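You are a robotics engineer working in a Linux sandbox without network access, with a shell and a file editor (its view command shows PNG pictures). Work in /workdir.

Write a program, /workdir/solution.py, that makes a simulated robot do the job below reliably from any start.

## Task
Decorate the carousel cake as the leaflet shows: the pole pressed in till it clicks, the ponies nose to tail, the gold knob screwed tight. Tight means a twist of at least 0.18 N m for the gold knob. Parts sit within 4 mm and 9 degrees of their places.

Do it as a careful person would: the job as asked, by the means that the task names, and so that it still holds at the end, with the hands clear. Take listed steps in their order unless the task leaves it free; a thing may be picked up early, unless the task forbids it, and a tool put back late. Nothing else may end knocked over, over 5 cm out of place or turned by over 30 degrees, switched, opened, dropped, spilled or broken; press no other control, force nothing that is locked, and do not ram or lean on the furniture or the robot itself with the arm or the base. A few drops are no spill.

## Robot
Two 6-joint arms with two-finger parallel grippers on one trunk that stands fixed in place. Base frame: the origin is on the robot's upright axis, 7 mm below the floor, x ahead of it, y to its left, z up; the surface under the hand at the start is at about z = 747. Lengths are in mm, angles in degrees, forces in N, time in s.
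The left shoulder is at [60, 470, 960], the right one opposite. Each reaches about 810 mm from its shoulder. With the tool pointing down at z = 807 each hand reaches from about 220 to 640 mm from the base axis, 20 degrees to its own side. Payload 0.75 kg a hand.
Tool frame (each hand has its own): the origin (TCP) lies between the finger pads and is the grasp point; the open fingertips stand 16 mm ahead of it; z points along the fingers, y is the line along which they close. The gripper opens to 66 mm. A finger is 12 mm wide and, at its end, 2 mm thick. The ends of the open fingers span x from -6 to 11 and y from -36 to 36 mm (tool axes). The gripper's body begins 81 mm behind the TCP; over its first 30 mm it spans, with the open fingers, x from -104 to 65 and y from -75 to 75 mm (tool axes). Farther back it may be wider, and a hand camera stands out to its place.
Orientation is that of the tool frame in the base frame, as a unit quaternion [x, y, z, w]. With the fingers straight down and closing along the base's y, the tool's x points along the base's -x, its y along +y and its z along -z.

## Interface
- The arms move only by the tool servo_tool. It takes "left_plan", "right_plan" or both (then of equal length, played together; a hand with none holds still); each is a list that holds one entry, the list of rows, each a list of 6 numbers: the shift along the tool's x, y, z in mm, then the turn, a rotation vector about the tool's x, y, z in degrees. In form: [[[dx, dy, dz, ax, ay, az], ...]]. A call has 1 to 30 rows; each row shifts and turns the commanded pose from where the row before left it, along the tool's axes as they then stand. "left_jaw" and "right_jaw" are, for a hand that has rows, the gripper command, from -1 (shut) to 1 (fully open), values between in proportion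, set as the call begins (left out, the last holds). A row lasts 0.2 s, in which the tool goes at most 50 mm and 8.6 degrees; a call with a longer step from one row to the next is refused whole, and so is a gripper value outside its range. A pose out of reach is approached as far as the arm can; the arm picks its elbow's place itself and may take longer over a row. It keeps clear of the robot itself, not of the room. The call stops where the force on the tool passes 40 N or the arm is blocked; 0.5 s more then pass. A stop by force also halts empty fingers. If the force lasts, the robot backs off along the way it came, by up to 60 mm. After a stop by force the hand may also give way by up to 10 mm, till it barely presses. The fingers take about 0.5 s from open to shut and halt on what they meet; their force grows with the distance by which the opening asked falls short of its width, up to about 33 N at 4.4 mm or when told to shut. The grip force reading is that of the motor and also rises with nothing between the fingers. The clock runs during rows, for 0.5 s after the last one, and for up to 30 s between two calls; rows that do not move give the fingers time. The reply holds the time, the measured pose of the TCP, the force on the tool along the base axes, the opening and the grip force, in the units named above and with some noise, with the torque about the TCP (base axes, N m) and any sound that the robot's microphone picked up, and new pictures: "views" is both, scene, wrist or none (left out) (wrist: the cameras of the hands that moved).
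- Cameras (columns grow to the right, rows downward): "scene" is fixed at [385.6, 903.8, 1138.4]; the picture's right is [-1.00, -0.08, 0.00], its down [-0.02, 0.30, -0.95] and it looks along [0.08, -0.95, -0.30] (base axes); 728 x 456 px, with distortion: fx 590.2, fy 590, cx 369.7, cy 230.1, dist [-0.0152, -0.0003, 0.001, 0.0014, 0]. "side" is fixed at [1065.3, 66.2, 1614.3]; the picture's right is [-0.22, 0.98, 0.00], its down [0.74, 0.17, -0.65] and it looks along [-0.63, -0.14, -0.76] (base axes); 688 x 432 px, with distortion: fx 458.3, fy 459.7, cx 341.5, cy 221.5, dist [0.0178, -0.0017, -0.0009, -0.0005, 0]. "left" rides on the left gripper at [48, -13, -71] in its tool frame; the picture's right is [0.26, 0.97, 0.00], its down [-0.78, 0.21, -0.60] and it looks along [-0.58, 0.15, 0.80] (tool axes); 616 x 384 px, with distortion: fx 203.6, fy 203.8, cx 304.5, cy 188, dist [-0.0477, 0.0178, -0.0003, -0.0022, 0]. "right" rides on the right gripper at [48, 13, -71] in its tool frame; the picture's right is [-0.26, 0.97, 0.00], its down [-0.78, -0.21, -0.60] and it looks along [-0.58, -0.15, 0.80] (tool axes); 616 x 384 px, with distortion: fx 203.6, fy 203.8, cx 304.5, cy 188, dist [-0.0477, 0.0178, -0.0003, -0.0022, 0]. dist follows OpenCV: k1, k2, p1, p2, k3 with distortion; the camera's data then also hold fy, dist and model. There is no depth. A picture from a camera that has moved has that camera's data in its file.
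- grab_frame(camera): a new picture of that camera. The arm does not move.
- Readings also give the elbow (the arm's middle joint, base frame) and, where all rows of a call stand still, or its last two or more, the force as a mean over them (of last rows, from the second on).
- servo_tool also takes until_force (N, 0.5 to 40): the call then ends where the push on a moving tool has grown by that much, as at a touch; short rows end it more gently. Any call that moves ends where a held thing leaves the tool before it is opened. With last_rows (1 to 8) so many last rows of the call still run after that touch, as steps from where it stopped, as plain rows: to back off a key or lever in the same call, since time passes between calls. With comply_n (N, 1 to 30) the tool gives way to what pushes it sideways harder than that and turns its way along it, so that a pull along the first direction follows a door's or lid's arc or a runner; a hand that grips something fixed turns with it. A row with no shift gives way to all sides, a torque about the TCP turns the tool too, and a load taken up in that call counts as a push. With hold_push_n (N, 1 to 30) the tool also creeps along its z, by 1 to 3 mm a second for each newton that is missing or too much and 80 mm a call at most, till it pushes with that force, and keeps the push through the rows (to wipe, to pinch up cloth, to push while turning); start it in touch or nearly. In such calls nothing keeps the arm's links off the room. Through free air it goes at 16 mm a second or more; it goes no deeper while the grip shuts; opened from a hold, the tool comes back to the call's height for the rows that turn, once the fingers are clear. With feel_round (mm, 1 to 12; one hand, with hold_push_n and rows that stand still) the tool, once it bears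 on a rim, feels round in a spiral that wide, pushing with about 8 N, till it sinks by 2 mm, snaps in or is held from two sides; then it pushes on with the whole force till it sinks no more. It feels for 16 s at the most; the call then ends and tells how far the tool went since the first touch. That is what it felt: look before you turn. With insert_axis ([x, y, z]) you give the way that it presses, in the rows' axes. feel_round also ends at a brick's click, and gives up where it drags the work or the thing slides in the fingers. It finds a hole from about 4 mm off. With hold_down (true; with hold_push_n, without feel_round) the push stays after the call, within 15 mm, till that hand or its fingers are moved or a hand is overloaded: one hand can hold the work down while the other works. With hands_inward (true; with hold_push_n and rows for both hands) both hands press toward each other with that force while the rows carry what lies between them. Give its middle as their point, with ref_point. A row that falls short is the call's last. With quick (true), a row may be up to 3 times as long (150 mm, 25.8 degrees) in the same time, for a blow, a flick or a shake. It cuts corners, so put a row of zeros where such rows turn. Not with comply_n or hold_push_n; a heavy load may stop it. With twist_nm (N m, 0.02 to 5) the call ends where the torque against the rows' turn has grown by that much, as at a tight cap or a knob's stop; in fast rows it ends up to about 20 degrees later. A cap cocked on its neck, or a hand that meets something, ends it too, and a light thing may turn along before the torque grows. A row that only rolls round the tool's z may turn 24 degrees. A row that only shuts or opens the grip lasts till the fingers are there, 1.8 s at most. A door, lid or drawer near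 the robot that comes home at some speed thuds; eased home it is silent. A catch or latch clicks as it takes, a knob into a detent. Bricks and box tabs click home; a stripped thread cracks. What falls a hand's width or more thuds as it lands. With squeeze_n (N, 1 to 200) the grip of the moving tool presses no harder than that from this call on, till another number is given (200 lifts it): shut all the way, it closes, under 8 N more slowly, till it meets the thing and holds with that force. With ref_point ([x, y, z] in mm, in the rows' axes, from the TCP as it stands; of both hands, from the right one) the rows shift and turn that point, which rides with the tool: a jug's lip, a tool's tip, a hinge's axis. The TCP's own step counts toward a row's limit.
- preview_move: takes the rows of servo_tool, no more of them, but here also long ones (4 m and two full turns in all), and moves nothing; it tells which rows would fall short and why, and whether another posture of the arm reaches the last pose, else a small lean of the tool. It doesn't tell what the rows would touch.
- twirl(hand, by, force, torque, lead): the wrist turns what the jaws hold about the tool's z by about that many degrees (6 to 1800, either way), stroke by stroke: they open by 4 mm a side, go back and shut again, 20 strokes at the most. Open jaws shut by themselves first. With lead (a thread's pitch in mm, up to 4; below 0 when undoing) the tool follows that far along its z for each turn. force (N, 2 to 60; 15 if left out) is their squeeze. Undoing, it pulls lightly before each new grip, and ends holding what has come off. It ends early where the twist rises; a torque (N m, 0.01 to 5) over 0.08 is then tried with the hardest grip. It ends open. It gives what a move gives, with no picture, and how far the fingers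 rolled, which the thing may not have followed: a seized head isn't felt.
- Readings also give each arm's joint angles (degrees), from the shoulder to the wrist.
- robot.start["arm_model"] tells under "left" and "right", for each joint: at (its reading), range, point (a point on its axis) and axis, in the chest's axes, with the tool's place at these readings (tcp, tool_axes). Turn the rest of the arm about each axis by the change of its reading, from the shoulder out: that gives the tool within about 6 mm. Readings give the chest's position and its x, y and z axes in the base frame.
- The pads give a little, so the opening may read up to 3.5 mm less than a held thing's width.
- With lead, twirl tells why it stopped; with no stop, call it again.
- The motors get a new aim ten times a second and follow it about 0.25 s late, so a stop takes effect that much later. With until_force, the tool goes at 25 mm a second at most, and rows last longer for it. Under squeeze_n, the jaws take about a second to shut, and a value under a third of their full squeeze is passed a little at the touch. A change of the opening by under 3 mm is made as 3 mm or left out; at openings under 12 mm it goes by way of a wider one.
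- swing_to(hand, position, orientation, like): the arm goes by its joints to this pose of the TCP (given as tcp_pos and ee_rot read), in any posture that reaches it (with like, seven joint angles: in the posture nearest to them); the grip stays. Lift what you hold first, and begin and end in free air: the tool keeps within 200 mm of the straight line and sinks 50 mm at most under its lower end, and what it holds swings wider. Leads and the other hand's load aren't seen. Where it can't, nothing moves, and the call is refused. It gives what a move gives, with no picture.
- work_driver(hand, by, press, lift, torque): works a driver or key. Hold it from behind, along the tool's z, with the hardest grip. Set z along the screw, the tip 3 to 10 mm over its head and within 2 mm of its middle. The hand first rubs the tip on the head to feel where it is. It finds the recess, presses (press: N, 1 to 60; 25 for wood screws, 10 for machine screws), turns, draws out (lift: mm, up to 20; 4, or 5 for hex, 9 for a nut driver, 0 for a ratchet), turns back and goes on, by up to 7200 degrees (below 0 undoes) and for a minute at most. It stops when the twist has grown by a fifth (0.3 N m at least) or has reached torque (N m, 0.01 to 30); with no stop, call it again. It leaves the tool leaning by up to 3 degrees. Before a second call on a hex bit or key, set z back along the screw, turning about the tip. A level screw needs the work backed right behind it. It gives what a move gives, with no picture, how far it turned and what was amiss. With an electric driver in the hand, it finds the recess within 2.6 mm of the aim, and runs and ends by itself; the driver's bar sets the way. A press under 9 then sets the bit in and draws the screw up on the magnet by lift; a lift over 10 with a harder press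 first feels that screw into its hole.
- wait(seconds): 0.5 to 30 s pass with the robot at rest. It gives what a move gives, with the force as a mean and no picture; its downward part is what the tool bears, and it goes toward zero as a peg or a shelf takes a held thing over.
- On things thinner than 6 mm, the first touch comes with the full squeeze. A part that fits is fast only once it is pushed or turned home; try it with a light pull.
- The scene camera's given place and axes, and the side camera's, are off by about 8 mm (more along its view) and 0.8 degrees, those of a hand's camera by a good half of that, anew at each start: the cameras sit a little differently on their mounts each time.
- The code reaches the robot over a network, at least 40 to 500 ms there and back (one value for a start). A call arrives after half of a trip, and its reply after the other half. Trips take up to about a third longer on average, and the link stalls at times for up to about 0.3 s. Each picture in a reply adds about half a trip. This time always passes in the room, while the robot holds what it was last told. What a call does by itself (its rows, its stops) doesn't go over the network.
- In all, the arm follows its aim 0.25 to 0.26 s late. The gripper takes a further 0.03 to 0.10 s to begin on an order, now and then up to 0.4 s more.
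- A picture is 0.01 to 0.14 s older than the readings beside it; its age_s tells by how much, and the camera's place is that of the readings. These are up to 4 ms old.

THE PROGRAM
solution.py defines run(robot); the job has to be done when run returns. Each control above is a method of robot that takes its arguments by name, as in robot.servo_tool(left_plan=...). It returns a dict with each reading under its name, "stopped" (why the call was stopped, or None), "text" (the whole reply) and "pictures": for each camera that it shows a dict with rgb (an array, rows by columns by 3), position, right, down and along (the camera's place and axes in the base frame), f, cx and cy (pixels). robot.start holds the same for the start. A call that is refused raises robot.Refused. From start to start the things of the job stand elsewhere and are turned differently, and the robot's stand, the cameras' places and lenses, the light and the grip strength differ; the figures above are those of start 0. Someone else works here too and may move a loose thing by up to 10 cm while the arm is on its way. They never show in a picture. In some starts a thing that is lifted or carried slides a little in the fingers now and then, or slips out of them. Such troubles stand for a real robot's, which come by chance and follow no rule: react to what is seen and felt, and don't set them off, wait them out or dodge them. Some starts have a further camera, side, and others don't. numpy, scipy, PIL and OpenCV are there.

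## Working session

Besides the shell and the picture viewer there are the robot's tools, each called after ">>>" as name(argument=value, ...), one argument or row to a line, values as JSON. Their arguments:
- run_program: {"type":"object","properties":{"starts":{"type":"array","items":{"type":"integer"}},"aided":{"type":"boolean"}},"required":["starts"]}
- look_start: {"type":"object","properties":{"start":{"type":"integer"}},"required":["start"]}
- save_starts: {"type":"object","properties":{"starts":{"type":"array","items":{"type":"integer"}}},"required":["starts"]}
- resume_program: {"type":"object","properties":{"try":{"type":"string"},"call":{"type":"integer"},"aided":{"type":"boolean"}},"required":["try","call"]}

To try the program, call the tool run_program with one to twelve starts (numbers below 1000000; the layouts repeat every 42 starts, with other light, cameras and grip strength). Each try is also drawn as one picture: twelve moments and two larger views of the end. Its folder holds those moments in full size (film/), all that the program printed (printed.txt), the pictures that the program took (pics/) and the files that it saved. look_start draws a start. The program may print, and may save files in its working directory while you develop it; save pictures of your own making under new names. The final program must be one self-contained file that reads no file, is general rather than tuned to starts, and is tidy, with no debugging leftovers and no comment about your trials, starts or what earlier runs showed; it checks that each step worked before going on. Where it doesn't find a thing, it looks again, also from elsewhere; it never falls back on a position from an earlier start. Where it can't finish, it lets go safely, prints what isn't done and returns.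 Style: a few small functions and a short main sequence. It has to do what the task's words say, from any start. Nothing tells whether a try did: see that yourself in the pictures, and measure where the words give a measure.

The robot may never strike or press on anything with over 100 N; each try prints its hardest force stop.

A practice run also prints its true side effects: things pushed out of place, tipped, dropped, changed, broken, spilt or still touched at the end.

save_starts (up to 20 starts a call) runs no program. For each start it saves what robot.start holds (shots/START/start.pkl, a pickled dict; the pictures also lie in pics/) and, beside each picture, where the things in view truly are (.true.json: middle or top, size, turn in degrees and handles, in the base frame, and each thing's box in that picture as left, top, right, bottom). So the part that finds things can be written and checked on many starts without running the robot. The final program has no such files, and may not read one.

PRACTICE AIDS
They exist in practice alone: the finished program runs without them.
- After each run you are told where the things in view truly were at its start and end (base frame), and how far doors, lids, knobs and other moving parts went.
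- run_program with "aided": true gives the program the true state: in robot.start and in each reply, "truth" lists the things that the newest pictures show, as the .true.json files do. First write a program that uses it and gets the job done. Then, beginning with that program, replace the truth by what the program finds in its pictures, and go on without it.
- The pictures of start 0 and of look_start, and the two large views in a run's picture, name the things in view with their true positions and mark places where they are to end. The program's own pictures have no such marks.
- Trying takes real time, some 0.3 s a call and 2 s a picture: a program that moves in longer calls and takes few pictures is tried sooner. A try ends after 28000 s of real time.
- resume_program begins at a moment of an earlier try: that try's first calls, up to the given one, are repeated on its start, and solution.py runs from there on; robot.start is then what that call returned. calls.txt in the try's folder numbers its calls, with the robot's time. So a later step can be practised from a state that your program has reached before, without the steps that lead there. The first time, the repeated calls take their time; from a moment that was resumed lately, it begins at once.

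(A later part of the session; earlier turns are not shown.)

```bash
cd /workdir && cat src/g_plan.py; cat src/i_handle.py
```

```text
# ---------------------------------------------------------------- planning

PAD, BACKED_OFF = np.array([2.25, 0.0, 11.0]), shift(z=-40)
SPARE, HOPELESS, TURN_STEP = 10, 25, 7.5
AZIMUTHS, LEANS = np.arange(0, 360, TURN_STEP), np.arange(-21, 71, 7)
SNAG_SPREAD = np.c_[np.full((4, 3), 0.7), [60, 60, 250, 1]]


def crowding(bodies, points, table, margin):
    """A cost that is 0 while the bodies keep that margin from the points and the table, and great if they touch."""
    gaps = np.concatenate([np.r_[shape.gaps(apply(inv(pose), points), margin),
                                 min((shape.points @ pose[2, :3]).min() + pose[2, 3] - table, margin)]
                           for shape, pose in bodies])
    return ((1 - gaps / margin) ** 2).sum() + 10 * np.maximum(1 - gaps, 0).sum()


def strain(joints):
    """A cost for joint angles near or past their limits."""
    margin = joint_margin(joints)
    return np.where(margin < 0, np.inf, (np.maximum(20 - margin, 0) / 12) ** 2 + (joints[..., 3] / 150) ** 2)


@lru_cache(maxsize=None)
def grips_on(kind):
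    """The tool's poses in the frame of a gripped thing, by height, lean and azimuth."""
    return np.array([[shift(z=height + 5 * cos(lean) + 5 * abs(sin(lean))) @ pointing(AZIMUTHS, lean) @ shift(*-PAD)
                      for lean in LEANS] for height in kind.grips])


def looks_level(tools):
    """Whether the camera has the wall, and not the table, behind the fingers: a white stick hardly shows there."""
    return tools[..., 2, 2] > -0.4


def unseen(arm, tools, point, bodies):
    """For each pose of the tool, whether the point is out of its camera's picture or behind one of the bodies."""
    cameras = tools @ arm.mount
    x, y, z = np.moveaxis(inv(cameras)[..., :3, :] @ [*point, 1], -1, 0)
    hidden, sights = (abs(x) > 1.3 * z) | (abs(y) > 0.78 * z), cameras[..., :3, 3].reshape(-1, 3) - point
    for shape, pose in bodies:
        reach = shape.cast(apply(inv(pose), point), unit(sights) @ pose[:3, :3])[0]
        hidden |= (reach < norm(sights, axis=1)).reshape(z.shape)
    return hidden


@lru_cache(maxsize=None)
def own_costs(kind, arm):
    """How awkward each grip is on a thing by itself.

    A thin thing should not hide its foot and its hole from the camera, nor be turned by the fingers as they shut.
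    """
    grips, cloud = grips_on(kind), kind.shape.cloud
    costs, sides = np.zeros(grips.shape[:3]), cloud[norm(cloud[:, :2], axis=1) > kind.width]
    for index in np.ndindex(costs.shape):
        costs[index] = crowding([(hand_shape(kind.width + SPARE, arm.side), grips[index])], cloud, -np.inf, 12)
        if not kind.stands:
            eye = (grips[index] @ arm.mount)[:3, 3]
            costs[index] += 2 * (kind.shape.cast(eye, unit(np.outer([3, -12], UP) - eye))[0] < norm(eye) - 18).sum()
            costs[index] += 2 * (crowding([(hand_shape(kind.width), grips[index])], sides, -np.inf, 1) > 7)
    if kind is FLAG:   # its pennant has to lie straight between the fingers, and not cover its stick
        costs += 30 * abs(sin(AZIMUTHS)) + 3 * np.outer(LEANS < 14, AZIMUTHS == 180)
        costs += 3 * looks_level(grips)
    return costs - costs.min() + ((LEANS[:, None] - 15) / 60) ** 2 + 0.2 * np.arange(len(grips))[:, None, None]


def place_costs(scene, arm, thing, pose, rise, spun=False):
    """How awkward each grip is for the arm, with the thing at that pose and risen above it.

    Grips that do not suit the thing are left out, unless it is to be spun till they do.
    """
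    tools, points = pose @ grips_on(thing.kind), scene.cloud(thing)
    points = points[norm(points - pose[:3, 3], axis=1) < 400]
    stages = arm.solve(tools), arm.solve(tools @ BACKED_OFF)
    costs = np.maximum(strain(stages[0]), strain(arm.solve(shift(z=rise) @ tools)))
    for snag, cost in arm.snags:
        costs += cost * np.exp(-(((tools - snag) / SNAG_SPREAD) ** 2).sum((-1, -2)))
    costs[costs + own_costs(thing.kind, arm) * (not spun) > HOPELESS] = np.inf
    for index in zip(*np.nonzero(costs < np.inf)):
        costs[index] += np.nanmax([crowding(arm.bodies(joints[index], thing.kind.width + SPARE), points, scene.table, 12)
                                   for joints in stages])
    return costs


def entry_costs(scene, arm, thing, pose):
    """A cost for each grip with which the hand would not see the hole or the pin for a thing at that pose."""
    kind, mouth = thing.kind, pose @ shift(z=thing.kind.depth + 2)
    tools = mouth @ shift(z=10) @ grips_on(kind)
    hidden = unseen(arm, tools, mouth[:3, 3], scene.bodies(thing))
    if kind is BARREL:   # it hides the pole's tip, so more of the pole has to be in the picture
        hidden |= unseen(arm, tools, mouth[:3, 3] - 25 * UP, [])
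    return hidden * 6 * (kind.depth > 5 and not kind.wide)


def obstacles(scene, arm):
    other = scene.other(arm)
    return np.concatenate([scene.cloud(arm.held)] + [apply(pose, shape.cloud)
                                                     for shape, pose in other.bodies(other.joints, other.opening)])


def travel(scene, arm, goal, opening=None):
    """Go to these joint angles by the route that keeps the hand and its load best clear of everything."""
    points, width = obstacles(scene, arm), opening or arm.opening

    def raised(joints, height):
        tool = arm.tool_at(joints)
        joints = arm.solve_nearest(shift(z=max(scene.table + height - tool[2, 3], 0)) @ tool, 600)
        return np.clip(joints, JOINT_LOW - 3, JOINT_HIGH + 3)

    def cost(route):
        total = 0
        for start, end in zip([arm.joints] + route, route):
            for joints in stretch(start, end, 20, 8):
                load = [(arm.held.kind.shape, arm.tool_at(joints) @ arm.grip)] if arm.held else []
                total += 0.02 + crowding(arm.bodies(joints, width) + load, points, scene.table, 30)
        return total

    routes = [[raised(arm.joints, height), *detour, raised(goal, height), goal]
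              for height in (130, 190, 250, 310, 370, 430) for detour in ([], [raised(HOME, height)])]
    arm.sweep(min([[goal]] + routes, key=cost), **(arm.jaw(opening) if opening else {}))


# ---------------------------------------------------------------- handling

STILL = np.zeros(6)


def park(scene, arm):
    if abs(arm.joints - HOME).max() > 5:
        travel(scene, arm, HOME)


def check(scene, thing, views, stray=1.5):
    """See a thing, and correct its pose."""
    level = thing.base is scene.ground and not thing.lies
    scene.move(thing, shift(z=thing.height - thing.place[2]) @ thing.pose)
    if level:
        scene.move(thing, upright(thing.place, yaw_of(thing.pose)))
    lean = 1.2 * (not level)
    spin = atan2(2 * stray, max(thing.kind.shape.size[:2])) * bool(thing.kind.period or thing.lies)
    if not scene.locate(thing, views, [stray, stray, 0.7, lean, lean, max(spin, 4 * bool(thing.kind.spins))]):
        raise Trouble(f"the {thing.kind.name} is not where it should be")


def reach_for(scene, arm, thing, grip, spare=SPARE + 2):
    """Bring the open fingers round a thing, looking at it on the way."""
    park(scene, scene.other(arm))
    travel(scene, arm, arm.solve_nearest(thing.pose @ grip @ BACKED_OFF), thing.kind.width + spare)
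    check(scene, thing.base if thing.kind is FLAG and looks_level(arm.tool) else thing, [scene.look(arm)], 2)
    arm.settle(arm.tool_at(arm.solve_nearest(thing.pose @ grip @ shift(z=-20))), 2.5, PAD)
    arm.settle(thing.pose @ grip, 1, PAD)


def gripped(arm, thing):
    return -4 < arm.opening - thing.kind.width < 2


def grasp(arm, thing):
    arm.send([STILL], squeeze_n=thing.kind.squeeze, **arm.jaw(0))
    if not gripped(arm, thing):
        raise Trouble(f"the fingers missed the {thing.kind.name}")
    arm.held, arm.grip = thing, inv(arm.tool) @ thing.pose


def release(arm, thing):
    """Open the fingers and draw them back from the thing."""
    arm.held = None
    arm.follow([arm.joints] * 2, **arm.jaw(max(arm.opening, thing.kind.width + SPARE)))
    arm.glide(arm.tool @ BACKED_OFF, 8)


def swivel(arm, pose, angle, step=4, **options):
    """Turn the held thing from a pose about its own axis."""
    angles = np.linspace(0, angle, int(abs(angle) / step) + 2)[1:]
    arm.follow([arm.solve_nearest(tool) for tool in pose @ turn("z", angles) @ inv(arm.grip)], **options)


def look_ahead(scene, arm, base, mouth, grip):
    """See from two sides where the base is, before a wide thing in the hand hides it."""
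    views = []
    for angle in (-40 * arm.side, 0):
        travel(scene, arm, arm.solve_nearest(mouth @ upright(20 * UP, angle) @ grip, 595), 66)
        views.append(scene.look(arm))
    check(scene, base, views)


def allow_for_slide(scene, arm):
    """See whether the held thing has slid far down in the fingers."""
    thing, views = arm.held, [scene.look(arm)]
    seen, rise = max(scene.rises(thing, (0, -7, -14), 2, views), key=lambda fit: fit[0] + 0.2 * (fit[1] > -5))
    if seen > CLEARLY_SEEN and rise < -5:
        arm.grip = inv(arm.tool) @ shift(z=rise) @ thing.pose


def aim(scene, arm, base):
    """See where the base is, and how the held thing lies in the fingers. False if that does not show."""
    thing, views = arm.held, [scene.look(arm)]
    if not gripped(arm, thing):
        raise Trouble(f"the {thing.kind.name} has left the fingers")
    pads = upright(apply(arm.tool, PAD), yaw_of(arm.tool @ turn("z", 90)))
    seen = scene.locate(thing, views, [1.5, 1, 0.7, 1.5, 1.5, 3 * bool(thing.kind.period)], pads)
    arm.grip = inv(arm.tool) @ thing.pose
    if base is not scene.ground and not thing.kind.wide:
        if base.kind is POLE:   # one view tells its lean poorly, and the errors must not add up
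            scene.move(base, upright(base.place, yaw_of(base.pose)))
        check(scene, base, views)
    return seen


def lower(arm, goal, pushes):
    """Lower the held thing to a pose, pushing a little harder at each try. Gives how far it stays above."""
    for push in pushes:
        arm.glide(goal @ inv(arm.grip), 3, push=push)
        gap = (inv(goal) @ arm.tool @ arm.grip)[2, 3]
        if gap < 1:
            break
    return gap


def tip_inward(arm, deck):
    """Tip the held pony toward the pole: leaning outward, it would wedge in its socket when it is lifted."""
    pony, inward = arm.held, unit((deck.place - arm.held.place) * [1, 1, 0])
    angle = np.clip(6 - np.degrees(pony.pose[:3, 2] @ inward), 0, 4.5)
    arm.glide(from_row([*pony.place, *angle * np.cross(UP, inward)]) @ shift(*-pony.place) @ arm.tool)


def lift_out(scene, arm):
    """Lift the held thing clear of its base. If the deck comes along, lower it again."""
    thing, base, start = arm.held, arm.held.base, arm.tool
    if base is scene[DECK]:
        tip_inward(arm, base)
    thing.base = None
    arm.glide(shift(z=35 + thing.kind.depth * (base is scene[POLE])) @ arm.tool, 8)
    if base is scene[DECK] and not clear_of_deck(scene, thing, [scene.look(arm)]):
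        thing.base = base
        arm.glide(start, 3, push=1)
        raise Trouble("the deck comes up with the pony")


def set_down(scene, arm, base, seat, back=False):
    """Carry the held thing over its seat on the base and lower it there. Back where it stood it may go unseen."""
    thing = arm.held
    depth = 0 if base is scene.ground else thing.kind.depth
    pushes, nearer = (0.5, 1.5, 2.5) + (4, 5.5) * (depth > 5), 0

    def above(height):
        pose = shift(*nearer * unit(arm.tool[:2, 0])) @ base.pose @ seat   # one camera judges distance poorly
        return shift(z=height) @ pose if base is scene.ground else pose @ shift(z=height)

    def hover(height, tolerance):
        goal = above(depth + height) @ inv(arm.grip)
        if norm((goal - arm.tool)[:2, 3]) > 30:
            raise Trouble(f"the place for the {thing.kind.name} has moved")
        arm.settle(goal, tolerance, arm.grip[:3, 3])

    lift_out(scene, arm)
    travel(scene, arm, arm.solve_nearest(above(depth + 27) @ inv(arm.grip)))
    allow_for_slide(scene, arm)
    for nearer in [0] if base.kind is DECK and not back else [0, 0, 2, -2]:   # a miss may set the deck spinning
        hover(12, 3)
        with suppress(*[Trouble] * back):
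            aim(scene, arm, base)
        hover(4, 0.9)
        if lower(arm, above(max(depth - 9, 0)), pushes) < (2.5 if depth else 4.5):
            break
        arm.glide(shift(z=15) @ arm.tool, 1.5)
    else:
        raise Trouble(f"the {thing.kind.name} does not go into its place")
    scene.put(thing, base, seat)
    for height in np.arange(0, depth - 9, 20)[::-1]:
        lower(arm, above(height), pushes)


def straighten(scene, arm, base, seat):
    """Turn the held thing, which should stand at its seat on the base, till it faces as the seat does."""
    thing = arm.held
    for _ in range(3):
        seen = aim(scene, arm, base)
        if thing.kind in PONIES and not (seen and thing.is_at(base.pose @ seat)):
            thing.base = None
            raise Trouble(f"the {thing.kind.name} stands beside its place")
        angle = yaw_of(inv(thing.pose) @ base.pose @ seat)
        if abs(angle) > 1:
            swivel(arm, arm.tool @ arm.grip, angle)
        if abs(angle) < 10:
            break
    scene.put(thing, base, seat)


def is_missing(scene, thing, views):
    """Correct a thing's pose from views from high up. True if it is loose and no longer there."""
    if thing.kind in MERINGUES and thing.done:
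        return not thing.base.lost and presence(scene, thing, thing.place[None], views)[0] < 0.35
    try:
        check(scene, thing, views)
    except Trouble:
        return thing.base is scene.ground or not scene.on(thing) and not thing.done
    if thing.kind is DECK and scene.on(thing):
        follow_deck(scene, views)
    return False


def look_round(scene):
    """Look over the table till everything that is not built in is seen again, where it was or elsewhere."""
    for aside in (0, 50, -50):
        views = []
        for arm in scene.arms:
            park(scene, scene.other(arm))
            for joints in lookouts(arm, aside, 70 * (scene[POLE].base is scene[CAKE])):
                travel(scene, arm, joints, 66)
                views.append(scene.look(arm))
        for thing in scene.things[1:]:
            if not thing.lost and is_missing(scene, thing, views):
                thing.lost, thing.done = True, False
        lost = search(scene, views)
        if not lost:
            return
    raise Trouble(f"the {lost[0].kind.name} is nowhere to be seen")


@contextmanager
def looking_again(scene):
    """After any trouble within, say what it was and look over the table."""
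    try:
        yield
    except Trouble as trouble:
        print(f"Looking again: {trouble}.")
        look_round(scene)


def move(scene, arm, thing, grip, base, pose, fasten):
    """Take a thing and set it at a pose on the base. If that fails, put it back and draw the hand clear."""
    origin, seat = (thing.base, inv(thing.base.pose) @ thing.pose), inv(base.pose) @ pose
    stays = thing.is_at(pose)
    park(scene, scene.other(arm))
    if thing.kind.wide and base is not scene.ground and not stays:
        look_ahead(scene, arm, base, pose @ shift(z=thing.kind.depth), grip)
    try:
        reach_for(scene, arm, thing, grip)
        grasp(arm, thing)
        if not stays:
            set_down(scene, arm, base, seat)
        if stays or thing.kind.period == 360:
            straighten(scene, arm, base, seat)
        if fasten:
            fasten(arm)
    except Trouble:
        arm.snags.append((arm.tool, 2))
        if thing.base is None and gripped(arm, thing):
            set_down(scene, arm, *origin, back=True)
        raise
    finally:
        if thing.base is None:
            scene.put(thing, base, seat)
            thing.lost = True   # it has dropped, perhaps into its place
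        release(arm, thing)
    views = [scene.look(arm)]
    if base.kind in (CAKE, DECK):
        with suppress(Trouble):
            check(scene, base, views)
    check(scene, thing, views)


def bring(scene, thing, base, seat, relays=(), fasten=None):
    """Move a thing, in as many moves as it takes, till it is seen at its seat on the base."""
    for attempt in range(10):
        arm, grip, holder, pose = next_move(scene, thing, base, base.pose @ seat, relays)
        with looking_again(scene):
            move(scene, arm, thing, grip, holder, pose, holder is base and fasten)
        slack = 2.5 + attempt if thing.kind in PONIES else 5 + attempt
        thing.done = thing.is_at(base.pose @ seat) and abs(thing.turn_to(base.pose @ seat)) < slack
        if thing.done:
            arm.snags, scene.other(arm).snags = [], []
            return
        if sum(cost for _, cost in arm.snags) > 30:
            break
    raise Trouble(f"the {thing.kind.name} is not in its place")
```

```bash
cd /workdir && cat dev/replay.py dev/flag1.py dev/hook.py; cat runs/099_start529/printed.txt runs/099_start540/printed.txt; ls runs | tail -50
```

```text
import sys,os;sys.path.insert(0,'/workdir')
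from dev.lib import *
import dev.lib as L
KINDS={k.name:k for k in vars(L).values() if isinstance(k,Kind)}
def rundir(r): return glob.glob(f'/workdir/runs/{r}')[0]
def view(run,n):
    f,c,lens,pose,B,o1,o2,side=pickle.load(open(f'{run}/view/{n:04d}.pkl','rb'));rgb=np.ascontiguousarray(cv2.imread(f'{run}/view/{n:04d}.png')[::-1,::-1,::-1])
    return View(dict(rgb=rgb,f=f[0],fy=f[1],cx=c[0]+.5,cy=c[1]+.5,dist=lens),pose,zip([hand_shape(round(o1)),FOREARM_SHAPE,hand_shape(round(o2),side),FOREARM_SHAPE],B))
src=open('/workdir/dev/hook.py').read();exec(src[src.index('def overlay'):src.index('def _locate')])
class R_: pass
r_=R_();r_.start=pickle.load(open('/workdir/shots/0/start.pkl','rb'))
def state(run,n):
    f=max((f for f in glob.glob(run+'/state_*.pkl') if int(f.split('_')[-1][:-4])<=n),key=lambda f:int(f.split('_')[-1][:-4]));D=pickle.load(open(f,'rb'))
    S=Scene([Arm(r_,'left',1),Arm(r_,'right',-1)]);S.table=D['table'];vars(S).update(D['extra']);T=S.things=[Thing(KINDS[n],p) for n,p,_ in D['things']];S.ground=T[0]
    for t,(_,_,b),d,h in zip(T,D['things'],D['done'],D.get('height',[t.place[2] for t in T])): t.base=None if b is None else T[b];t.done=d;t.height=h
    for a,x in zip(S.arms,D['arms']): a.faults,a.tips,a.command,a.mount,h,a.grip=x;a.reading=a.command
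    return S
def at_fit(run,n,k=0):
    S=state(run,n);snap,i,V,spread,frame,S.table=pickle.load(open(sorted(glob.glob(f'{run}/fit/{n:04d}_????.pkl'))[k],'rb'))
    for t,(_,p) in zip(S.things,snap): t.pose=p
    return S,S.things[i],[view(run,v) for v in V],spread,frame

def run(robot):
    P=Proxy(robot);S=Scene([Arm(P,'left',1),Arm(P,'right',-1)]);find_parts(S);home=S[CAKE].place
    place_cake(S,lambda p:spans(S,p).max(0)+100*np.maximum(norm(p-home,axis=1)-36,0))
    set_pole(S);f=S[FLAG]
    for k in range(2):
        swing_pennant(S);print('flag',f.place,yaw_of(f.pose),[(t['yaw'],t['tilt']) for t in TRUE[0] if 'flag' in t['name']])
    bring(S,f,S[KNOB],upright(13.5*UP,yaw_of(f.pose)-yaw_of(S[KNOB].pose)))


import pickle,time,os,sys
np.set_printoptions(precision=2,suppress=True,linewidth=200)
LOG=open('log.txt','w',buffering=1);T0=time.time();CALLS=[0];PANELS=[]
KINDS={k.name:k for k in list(globals().values()) if isinstance(k,Kind)}
_SW=swivel;_RUN=run;SEEN=[];TRUE=[[]];DY=[0]
def truth(p,d):
    for x in TRUE[0]:
        if norm(np.array(x['centre'])[:2]-p[:2])<d: log('    TRUTH',x['name'],np.array(x['centre']),x['yaw'],x['tilt'])
def log(*a): print('[%d]'%CALLS[0],*a,file=LOG)
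class Proxy:
    def __init__(s,robot): s.r=robot;s.start=robot.start;s.Refused=robot.Refused
    def __getattr__(s,name):
        def call(**kw):
            r=getattr(s.r,name)(**kw);CALLS[0]+=1
            extra={k:v for k,v in r.items() if k not in s.start and 'mean force' not in k and 'allow a turn' not in k and k not in('taken','truth','stops so far')}
            if extra or r['stopped']: log('REPLY',name,extra,r['stopped'])
            if r.get('truth'):
                TRUE[0]=r['truth'];y=[int(x['yaw']) for x in r['truth'] if 'deck' in x['name'] and 830<x['centre'][2]<872]
                if y and abs(wrap(y[0]-DY[0]))>2: log('DECK truly',y[0]);DY[0]=y[0]
            return r
        return call
def save_state(scene,**more):
    T=scene.things;ix=lambda t:None if t is None else T.index(t)
    pickle.dump(dict(calls=CALLS[0],table=scene.table,things=[(t.kind.name,t.pose,ix(t.base)) for t in T],done=[t.done for t in T],height=[t.height for t in T],more=more,extra={k:v for k,v in vars(scene).items() if k not in('arms','things','table','views','ground')},arms=[(a.faults,a.tips,a.command,a.mount,ix(a.held),a.grip) for a in scene.arms]),open(f'state_{CALLS[0]}.pkl','wb'));log('STATE saved','%.0fs'%(time.time()-T0))
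def load_state(robot,f):
    D=pickle.load(open(f,'rb'));st=dict(robot.r.wait(seconds=.5));st['pictures']=pickle.load(open('/workdir/shots/0/start.pkl','rb'))['pictures'];robot.start=st
    scene=Scene([Arm(robot,'left',1),Arm(robot,'right',-1)]);scene.table=D['table'];CALLS[0]=D['calls']+1;vars(scene).update(D['extra'])
    T=scene.things=[Thing(KINDS[n],p) for n,p,_ in D['things']]
    for t,(_,_,b) in zip(T,D['things']): t.base=None if b is None else T[b]
    for a,x in zip(scene.arms,D['arms']): a.faults,a.tips,a.command,a.mount,h,a.grip=x;a.command=a.command+a.reading*(a.command[2]<10);a.held=None if h is None else T[h]
    for t,d in zip(T,D.get('done',[])): t.done=d
    for t,d in zip(T,D.get('height',[t.place[2] for t in T])): t.height=d
    scene.ground=T[0];return scene
def overlay(view,body,others,table,label,size=300):
    s,p=body;o=Outline(view,s,p,others,table);px=view.project(apply(p,s.points));px=np.clip(px,0,view.rgb.shape[1::-1])
    c=(px.min(0)+px.max(0))/2;half=np.ptp(px,axis=0).max()/2+14;k=size/2/half
    im=cv2.warpAffine(view.rgb[...,::-1],np.array([[-k,0,size/2+k*c[0]],[0,-k,size/2+k*c[1]]]),(size,size),flags=cv2.INTER_CUBIC)
    if len(o.points):
        off,cl,_=o.measure(p,2)
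        for a,ok in zip(o.pixels(p),(cl>.15)&(abs(off)<1.3)): cv2.circle(im,tuple(((size/2-k*(a-c))*4).round().astype(int)),3,(0,255,0) if ok else (255,0,255),-1,cv2.LINE_AA,2)
    cv2.putText(im,label,(3,14),0,.45,(0,0,0),3);cv2.putText(im,label,(3,14),0,.45,(0,255,255));return im
def _locate(self,thing,views,spread,frame=None):
    before=thing.pose;others=self.bodies(thing);snap=[(t.kind.name,t.pose) for t in self.things];SEEN.clear();ok=_L(self,thing,views,spread,frame);pose,seen=thing.pose if ok else LAST[0][0],max(SEEN)
    log('  locate',thing.kind.name,len(views),'seen %.2f'%seen,'' if ok else 'FAILED','d',(pose-before)[:3,3],'dtilt %.1f'%tilt_of(inv(before)@pose),'at',pose[:3,3],'tilt %.1f yaw %.1f'%(tilt_of(pose),yaw_of(pose)))
    os.makedirs('fit',exist_ok=True);n=f'fit/{CALLS[0]:04d}_{len(os.listdir("fit")):04d}'
    for k,v in enumerate(views[:2]*(len(views)<4)): cv2.imwrite(f'{n}_{k}.jpg',overlay(v,(thing.kind.shape,pose),others,self.table,'%d %s %.2f'%(CALLS[0],thing.kind.name,seen)))
    pickle.dump((snap,self.things.index(thing),[getattr(v,'n',None) for v in views],spread,frame,self.table),open(n+'.pkl','wb'))
    return ok
_L=Scene.locate;Scene.locate=_locate;LAST=[0];_F=fit_shape
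def fit_shape(*a): LAST[0]=_F(*a);SEEN.append(LAST[0][1]);return LAST[0]
_K=Scene.look
def _look(self,arm):
    v=_K(self,arm);v.n=CALLS[0];os.makedirs('view',exist_ok=True);o=self.other(arm)
    cv2.imwrite(f'view/{v.n:04d}.png',v.rgb[::-1,::-1,::-1]);pickle.dump((v.focus,v.centre,v.lens,v.pose,[p for _,p in v.blockers],arm.opening,o.opening,o.side),open(f'view/{v.n:04d}.pkl','wb'));return v
Scene.look=_look

def wrap_fn(name,after):
    f=globals()[name]
    def g(*a,**k):
        r=f(*a,**k);after(r,*a,**k);return r
    g.__name__=name;globals()[name]=g
wrap_fn('best_moves',lambda r,S,t,st,g:log('PLAN',t.kind.name,len(st),'cost %.1f'%r[0],r[1][0].name,'lean %.0f h %.0f'%(180-tilt_of(r[1][1]),apply(r[1][1],PAD)[2]),'from',t.place.round(),'to',r[1][2].kind.name,r[1][3][:3,3].round(),'turn %.0f'%yaw_of(inv(t.pose)@r[1][3])))
wrap_fn('bring',lambda r,S,t,b,s,*a,**k:(log('DONE',t.kind.name,to_row(inv(b.pose@s)@t.pose)),save_state(S)))
wrap_fn('slide_cake',lambda r,S,*a:(log('CAKE at',S[CAKE].place),save_state(S)))
wrap_fn('grasp',lambda r,a,t:log('  grasp opening',a.opening))
wrap_fn('move',lambda r,S,a,t,g,b,p,f:log('  moved',t.kind.name,to_row(inv(p)@t.pose)))
def _settle(self,goal,tol,point=(0,0,0)):
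    c=CALLS[0];IN[0]=1;_S(self,goal,tol,point);IN[0]=0;log('  settle',tol,'calls',CALLS[0]-c,'err',apply(self.tool,point)-apply(goal,point))
_S=Arm.settle;Arm.settle=_settle;IN=[0]
def _glide(self,goal,*a,**k):
    _G(self,goal,*a,**k);p=self.grip[:3,3] if self.held else PAD
    if not IN[0]: log('  glide',k,'err',apply(self.tool,p)-apply(goal,p),'F',self.reply[self.name+'_force'],'open',self.opening)
_G=Arm.glide;Arm.glide=_glide
def _try(self,thing,*a):
    SEEN.clear();r=_BF(self,thing,*a)
    if SEEN: log('FOUND' if thing.lost else '  follow',thing.kind.name,np.sort(SEEN)[::-1][:2],*(('none',) if r is None else (r[:3,3],'tilt %.1f yaw %.1f'%(tilt_of(r),yaw_of(r)))))
    return r
_BF=Scene.best_fit;Scene.best_fit=_try
def _trouble(self,msg): log('TROUBLE',msg);Exception.__init__(self,msg)
Trouble.__init__=_trouble
wrap_fn('find_parts',lambda r,S:save_state(S))
wrap_fn('look_round',lambda r,S:save_state(S))
wrap_fn('screw_knob',lambda r,S:save_state(S));wrap_fn('tighten_knob',lambda r,S:save_state(S))
wrap_fn('follow_deck',lambda r,S,v:log('  deck yaw %.1f'%yaw_of(S[DECK].pose)))
wrap_fn('longest_stroke',lambda r,*a:log('STROKE',r[0].name,'lean %.0f'%(180-tilt_of(r[1])),r[2]))
wrap_fn('turn_knob',lambda r,S,*a:log('  stroke',a[0].__name__,r))
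def pony_errors():
    g=lambda n:[t for t in TRUE[0] if n in t['name']];E={}
    for d in g('deck'):
        for t in g('pony'):
            r=np.subtract(t['centre'],d['centre']);a=atan2(r[1],r[0]);k=a-wrap(a-d['yaw'],60);E[round((k-d['yaw'])/60)%6]='%.0f'%wrap(t['yaw']-k-90)
    return ','.join(E.get(k,'.') for k in range(6))
wrap_fn('canopy_turn',lambda r,S,a:log('  canopy turned %.1f'%r,pony_errors()))
def swivel(arm,pose,angle,*a,**o):
    p=arm.tool@arm.grip;_SW(arm,pose,angle,*a,**o);log('  swivel %.0f of %.0f'%(yaw_of(inv(p)@arm.tool@arm.grip),angle),'T',arm.reply[arm.name+'_wrist_torque'][2],arm.opening)
def run(robot):
    import resource
    try: _RUN(Proxy(robot))
    finally: pickle.dump(TRUE[0],open('truth_end.pkl','wb'));log('END %.0fs cpu %.0f mem %d'%(time.time()-T0,time.process_time(),resource.getrusage(0).ru_maxrss/1000))
Looking again: the cake is not where it should be.
Looking again: the cake is not where it should be.
Stopped: no hand can bring the flag to its place. Not done: set flag, fill rings
Stopped: no hand can bring the flag to its place. Not done: set flag, fill rings
095_start510
095_start513
095_start516
095_start519
095_start522
095_start525
095_start528
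095_start531
095_start534
095_start537
096_start436
096_start453
096_start458
096_start504
096_start507
096_start513
096_start516
096_start522
096_start531
096_start537
097_start436
097_start445
097_start453
097_start456
097_start458
097_start504
097_start507
097_start513
097_start516
097_start522
097_start531
097_start534
098_start436
098_start448
098_start507
098_start513
098_start516
098_start531
099_start505
099_start508
099_start511
099_start514
099_start517
099_start520
099_start523
099_start526
099_start529
099_start532
099_start540
099_start543
```

```bash
cd /workdir && cat src/h_route.py; cat src/d_arm.py; grep -n "FLAG\|KNOB\|HOLDER" src/b_*.py; ls runs/099_start529 runs/099_start540; tail -30 runs/099_start540/calls.txt | cut -c1-200
```

```text
def free_spots(scene, thing):
    """Poses on the table, clear of everything else, at which a thing can change hands."""
    room = KDTree(scene.cloud(thing)[:, :2]).query(scene.spots[:, :2])[0] - thing.kind.shape.size[0] / 2
    spots, room = scene.spots[room > 12], room[room > 12]
    spans = np.array([norm((spots - arm.stand[:3, 3])[:, :2], axis=1) for arm in scene.arms])
    best = {(np.max(spans + [[bias], [-bias]], axis=0) - 2 * np.minimum(room, 60)).argmin() for bias in (-70, 0, 70)}
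    return [upright(spots[index]) for index in best]


def by_yaw(costs):
    """From costs by arm, station, height, lean and azimuth: those by arm, station, yaw of the thing and grip."""
    rolled = [np.roll(costs, -yaw, -1).reshape(2, len(costs[0]), -1) for yaw in range(len(AZIMUTHS))]
    return np.stack(rolled, 2).astype(np.float32)


def move_costs(costs, entries, own, station, yaw):
    """From a station and yaw of the thing: the cost of one move, by arm, end station, end yaw and grip.

    A move within a station turns the thing where it stands, so the grip must suit every yaw on the way.
    """
    ends, half = costs + entries + 1, len(AZIMUTHS) // 2
    ahead, behind = np.split(np.roll(costs[:, station], -yaw, 1), [half], axis=1)
    arcs = [np.maximum.accumulate(ahead, 1), np.maximum.accumulate(behind[:, ::-1], 1)[:, ::-1]]
    ends[:, station] = np.roll(np.concatenate(arcs, 1) + abs(wrap(AZIMUTHS))[:, None] / 200, yaw, 1)
    return ends + (own + costs[:, station, yaw] + 1.5)[:, None, None]


def best_moves(scene, thing, stations, goal):
    """The least cost of moving a thing from the first station (base, pose) to the goal, and the first move."""
    kind = thing.kind
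    own = np.array([own_costs(kind, arm).ravel() for arm in scene.arms], np.float32)
    costs = by_yaw([[place_costs(scene, arm, thing, pose, kind.depth + 6 if number == goal else 25)
                     for number, (_, pose) in enumerate(stations)] for arm in scene.arms])
    entries = by_yaw([[entry_costs(scene, arm, thing, pose) for _, pose in stations] for arm in scene.arms])
    steps = np.array([[move_costs(costs, entries, own, station, yaw).min((0, 3)) for yaw in range(len(AZIMUTHS))]
                      for station in range(len(stations))])
    remaining = np.full(steps.shape[:2], np.inf)
    remaining[goal, AZIMUTHS % (kind.period or TURN_STEP) == 0] = 0
    for _ in range(3):
        remaining = np.minimum(remaining, (steps + remaining).min((2, 3)))
    yaw = round(yaw_of(inv(stations[0][1]) @ thing.pose) / TURN_STEP)
    total = move_costs(costs, entries, own, 0, yaw) + remaining[..., None]
    arm, station, yaw, grip = np.unravel_index(total.argmin(), total.shape)
    base, pose = stations[station]
    return total.min(), (scene.arms[arm], grips_on(kind).reshape(-1, 4, 4)[grip], base, pose @ turn("z", AZIMUTHS[yaw]))


def next_move(scene, thing, base, goal, relays):
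    """Arm, grip, base and pose for the next move of a thing on its way to the goal."""
    stations = [(thing.base, thing.pose)] * (not thing.is_at(goal)) + [(base, goal)]
    cost, move = best_moves(scene, thing, stations, len(stations) - 1)
    if cost > 7:
        spots = [(scene.ground, spot) for spot in free_spots(scene, thing) if thing.kind.stands]
        spots += [(base, base.pose @ seat) for seat in relays]
        cost, move = best_moves(scene, thing, stations + spots, len(stations) - 1)
    if cost > 2 * HOPELESS:
        raise Trouble(f"no hand can bring the {thing.kind.name} to its place")
    return move


# ---------------------------------------------------------------- one arm

HOME = np.array([0.0, -25, 115, 0, 75, 0])
JOINT_STIFFNESS = np.array([150, 265, 227, 15, 37, 12])
# How far off the camera's mount (6), the shoulder's mount (6), the joints' zeros (6) and their sag (4) may be.
FAULT_SPREAD = np.array([6, 6, 10, 0.6, 0.6, 0.6, 1.5, 1.5, 1.5, 0.3, 0.3, 0.01, 1, 1, 1, 3, 3, 3, 0.5, 0.5, 0.5, 0.5])


class Trouble(Exception):
    """A step did not work."""


def joint_error(faults, joints):
    _, lift, bend, roll, pitch, _ = np.moveaxis(joints, -1, 0)
    forearm = sin(lift + bend)
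    loads = [sin(lift + 11) + 0.6 * forearm - 1.2, forearm - 1, forearm * sin(roll) * sin(pitch),
             forearm * cos(roll) * cos(pitch) + cos(lift + bend) * sin(pitch)]
    error = np.zeros_like(joints) + faults[12:18]
    error[..., 1:5] += faults[18:] * np.stack(loads, -1)
    return error


def joint_play(joints):
    """How far friction makes each joint trail its command."""
    return np.array([0.25, 0.18 + 0.3 * (sin(joints[1] + 11) + sin(joints[1] + joints[2])), 0.27, 0.05, 0.05, 0.05])


def leverage(joints):
    """How far the tool goes along each axis for a degree of each joint."""
    places = link_poses(joints + np.eye(7, 6) * 0.01)[1][:, :3, 3]
    return (places[:6] - places[6]).T / 0.01


def stretch(start, end, length, angle):
    """Even steps of the joints, in none of which the tool goes or turns farther than that."""
    poses = link_poses(np.linspace(start, end, 9))[1]
    rows = np.array([to_row(inv(a) @ b) for a, b in zip(poses, poses[1:])])
    steps = 8 * max(norm(rows[:, :3], axis=1).max() / length, norm(rows[:, 3:], axis=1).max() / angle)
    return list(np.linspace(start, end, int(steps) + 2)[1:])


class Arm:
    """Moves one arm in true joint angles, allowing for the faults of its readings and the play in its joints."""

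    def __init__(self, robot, name, side):
        self.robot, self.name, self.side = robot, name, side
        self.shoulder, self.tips, self.faults = shift(60, 470 * side, 960), np.eye(4), 0 * FAULT_SPREAD
        self.held, self.grip = None, None   # the thing in the hand, and its pose in the tool's frame
        self.snags = []                     # the tool's poses at which this step has failed, each with a cost
        self.made_up = np.zeros(6)          # the sum of the joints' misses that have been made up for
        self.note(robot.start)
        self.command, self.heard = self.reading, ""
        self.mount = inv(self.shoulder @ link_poses(self.reading)[1]) @ camera_pose(robot.start["pictures"][name])

    def note(self, reply):
        joints = np.delete(reply[f"{self.name}_joint angles"], 2) * [-self.side, 1, 1, -self.side, 1, -self.side]
        rounding = reply[f"{self.name}_tcp_pos"] - (self.shoulder @ link_poses(joints)[1])[:3, 3]
        self.reading = joints + np.linalg.pinv(leverage(joints)) @ rounding
        self.opening, self.reply = reply[f"{self.name}_grip_width"], reply

    def camera_at(self, reading, faults):
        flange = link_poses(reading + joint_error(faults, reading))[1]
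        return self.shoulder @ from_row(faults[6:]) @ flange @ self.mount @ from_row(faults)

    @property
    def stand(self):
        return self.shoulder @ from_row(self.faults[6:])

    @property
    def joints(self):
        return self.reading + joint_error(self.faults, self.reading)

    @property
    def tool(self):
        return self.tool_at(self.joints)

    def tool_at(self, joints):
        return self.stand @ link_poses(joints)[1] @ self.tips

    def solve(self, tools):
        return solve_joints(inv(self.stand) @ tools @ inv(self.tips))

    def solve_nearest(self, tool, reach=603):
        return solve_joints(within_reach(inv(self.stand) @ tool @ inv(self.tips), reach))

    def bodies(self, joints, opening, camera=True):
        return [(hand_shape(round(opening), self.side * camera), self.tool_at(joints)),
                (FOREARM_SHAPE, self.stand @ link_poses(joints)[0])]

    def send(self, rows, **options):
        for first in range(0, len(rows), 30):
            plan = [np.round(rows[first:first + 30], 4).tolist()]
            self.note(self.robot.servo_tool(**{f"{self.name}_plan": plan}, **options))
            self.heard += self.reply.get("heard", "")
            stop = self.reply["stopped"] or "fell short" * ("out of reach" in self.reply["text"])
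            if stop:
                self.command = self.reading
                if "torque" in stop:
                    return
                self.give_up(stop)

    def give_up(self, reason):
        self.snags.append((self.tool, 6))
        raise Trouble(f"the {self.name} arm {reason}")

    def follow(self, path, push=0.0, toward=-UP, **options):
        """Go through these joint angles, the command leading each joint by its play and by a push (N).

        Without a push the tool is taken to be in free air, and what it misses its aim by is made up for later.
        """
        path = np.vstack([self.reading, path - joint_error(self.faults, np.array(path))])
        give = push * np.degrees(np.degrees(toward @ leverage(path[-1]) / 1000) / JOINT_STIFFNESS)
        commands = [self.command]
        for joints, step in zip(path[1:], np.diff(path, axis=0)):
            commands += stretch(commands[-1], joints + give + joint_play(joints) * np.clip(step / 0.1, -1, 1), 48, 8.3)
        poses = link_poses(commands)[1]
        self.send([to_row(inv(a) @ b) for a, b in zip(poses, poses[1:])], **options)
        if not self.reply["stopped"]:
            miss = (0 if push else 0.5) * np.clip(path[-1] - self.reading, -1, 1)
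            self.command, self.made_up = commands[-1] - miss, self.made_up + miss

    def sweep(self, waypoints, **options):
        """Go by the joints from waypoint to waypoint, slowing down at each."""
        path = [self.joints]
        for joints in waypoints:
            path += stretch(path[-1], joints, 38, 7)
            path.insert(-1, 0.25 * path[-2] + 0.75 * joints)
        self.follow(path[1:], **options)

    def glide(self, goal, step=15.0, **options):
        """Take the tool straight to a pose."""
        row = to_row(inv(self.tool) @ goal)
        shares = np.linspace(0, 1, int(max(norm(row[:3]), 2.5 * norm(row[3:])) / step) + 2)[1:]
        self.follow([self.solve_nearest(between(self.tool, goal, share)) for share in shares], **options)

    def settle(self, goal, tolerance, point=(0, 0, 0)):
        """Correct the tool's pose in free air till that point of it is where the goal would have it."""
        made_up = self.made_up
        for limit in (np.inf, np.inf, np.inf, 15, 12, 10, 8):
            error = norm((apply(goal, point) - apply(self.tool, point)) * [1, 1, 0.5])
            if error < tolerance:
                break
            if error > limit:
                self.command = self.command + self.made_up - made_up   # so that the next move stops pushing
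                self.give_up("is held back")
            self.glide(goal)

    def jaw(self, opening):
        return {f"{self.name}_jaw": float(np.clip(opening / 33 - 1, -1, 1))}

    def snap(self):
        picture = self.robot.grab_frame(camera=self.name)["pictures"][self.name]
        self.reading = solve_joints(within_reach(inv(self.shoulder) @ camera_pose(picture) @ inv(self.mount), 605.5))
        return View(picture, self.camera_at(self.reading, self.faults), self.bodies(self.joints, self.opening, False))
src/b_shapes2.py:121:KNOB = Kind("knob", Shape([drum("gold", 13.8, 0, 13.5), drum("gold", 8, 13.5, 27.5)]), 0, (3,), 27, 6)
src/b_shapes2.py:122:FLAG = Kind("flag", Shape([drum("white", 2.5, 0, 54, sides=12), plate("blue", 2, (2, 34), (27, 44), (2, 54))]),
src/b_shapes2.py:125:KIT = ([CAKE, LEAFLET, DECK, CANOPY, RACK, BLOCK, BARREL, KNOB, POLE, FLAG]
src/b_shapes2.py:128:HOLES = {POLE: {BLOCK: BLOCK_HOLES + 5 * UP}, FLAG: {BLOCK: BLOCK_HOLES},
runs/099_start529:
calls.txt
film
film.png
pics
printed.txt
solution.py

runs/099_start540:
calls.txt
film
film.png
pics
printed.txt
solution.py
1224 1935.5 s servo_tool
1225 1936.5 s servo_tool
1226 1937.7 s servo_tool
1227 1938.5 s servo_tool
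1228 1939.5 s servo_tool
1229 1940.5 s servo_tool
1230 1942.3 s servo_tool
1231 1943.7 s servo_tool
1232 1945.7 s servo_tool
1233 1946.5 s servo_tool
1234 1947.9 s servo_tool
1235 1948.7 s servo_tool
1236 1949.5 s servo_tool
1237 1950.5 s servo_tool
1238 1951.4 s servo_tool
1239 1952.6 s servo_tool
1240 1954.4 s servo_tool
1241 1958.7 s servo_tool
1242 1963.3 s servo_tool
1243 1963.4 s grab_frame
1244 1964.8 s servo_tool
1245 1965.6 s servo_tool
1246 1966.4 s servo_tool
1247 1967.5 s servo_tool
1248 1968.3 s servo_tool
1249 1969.5 s servo_tool
1250 1971.0 s servo_tool
1251 1972.8 s servo_tool
1252 1972.9 s grab_frame
1253 1978.8 s servo_tool
```

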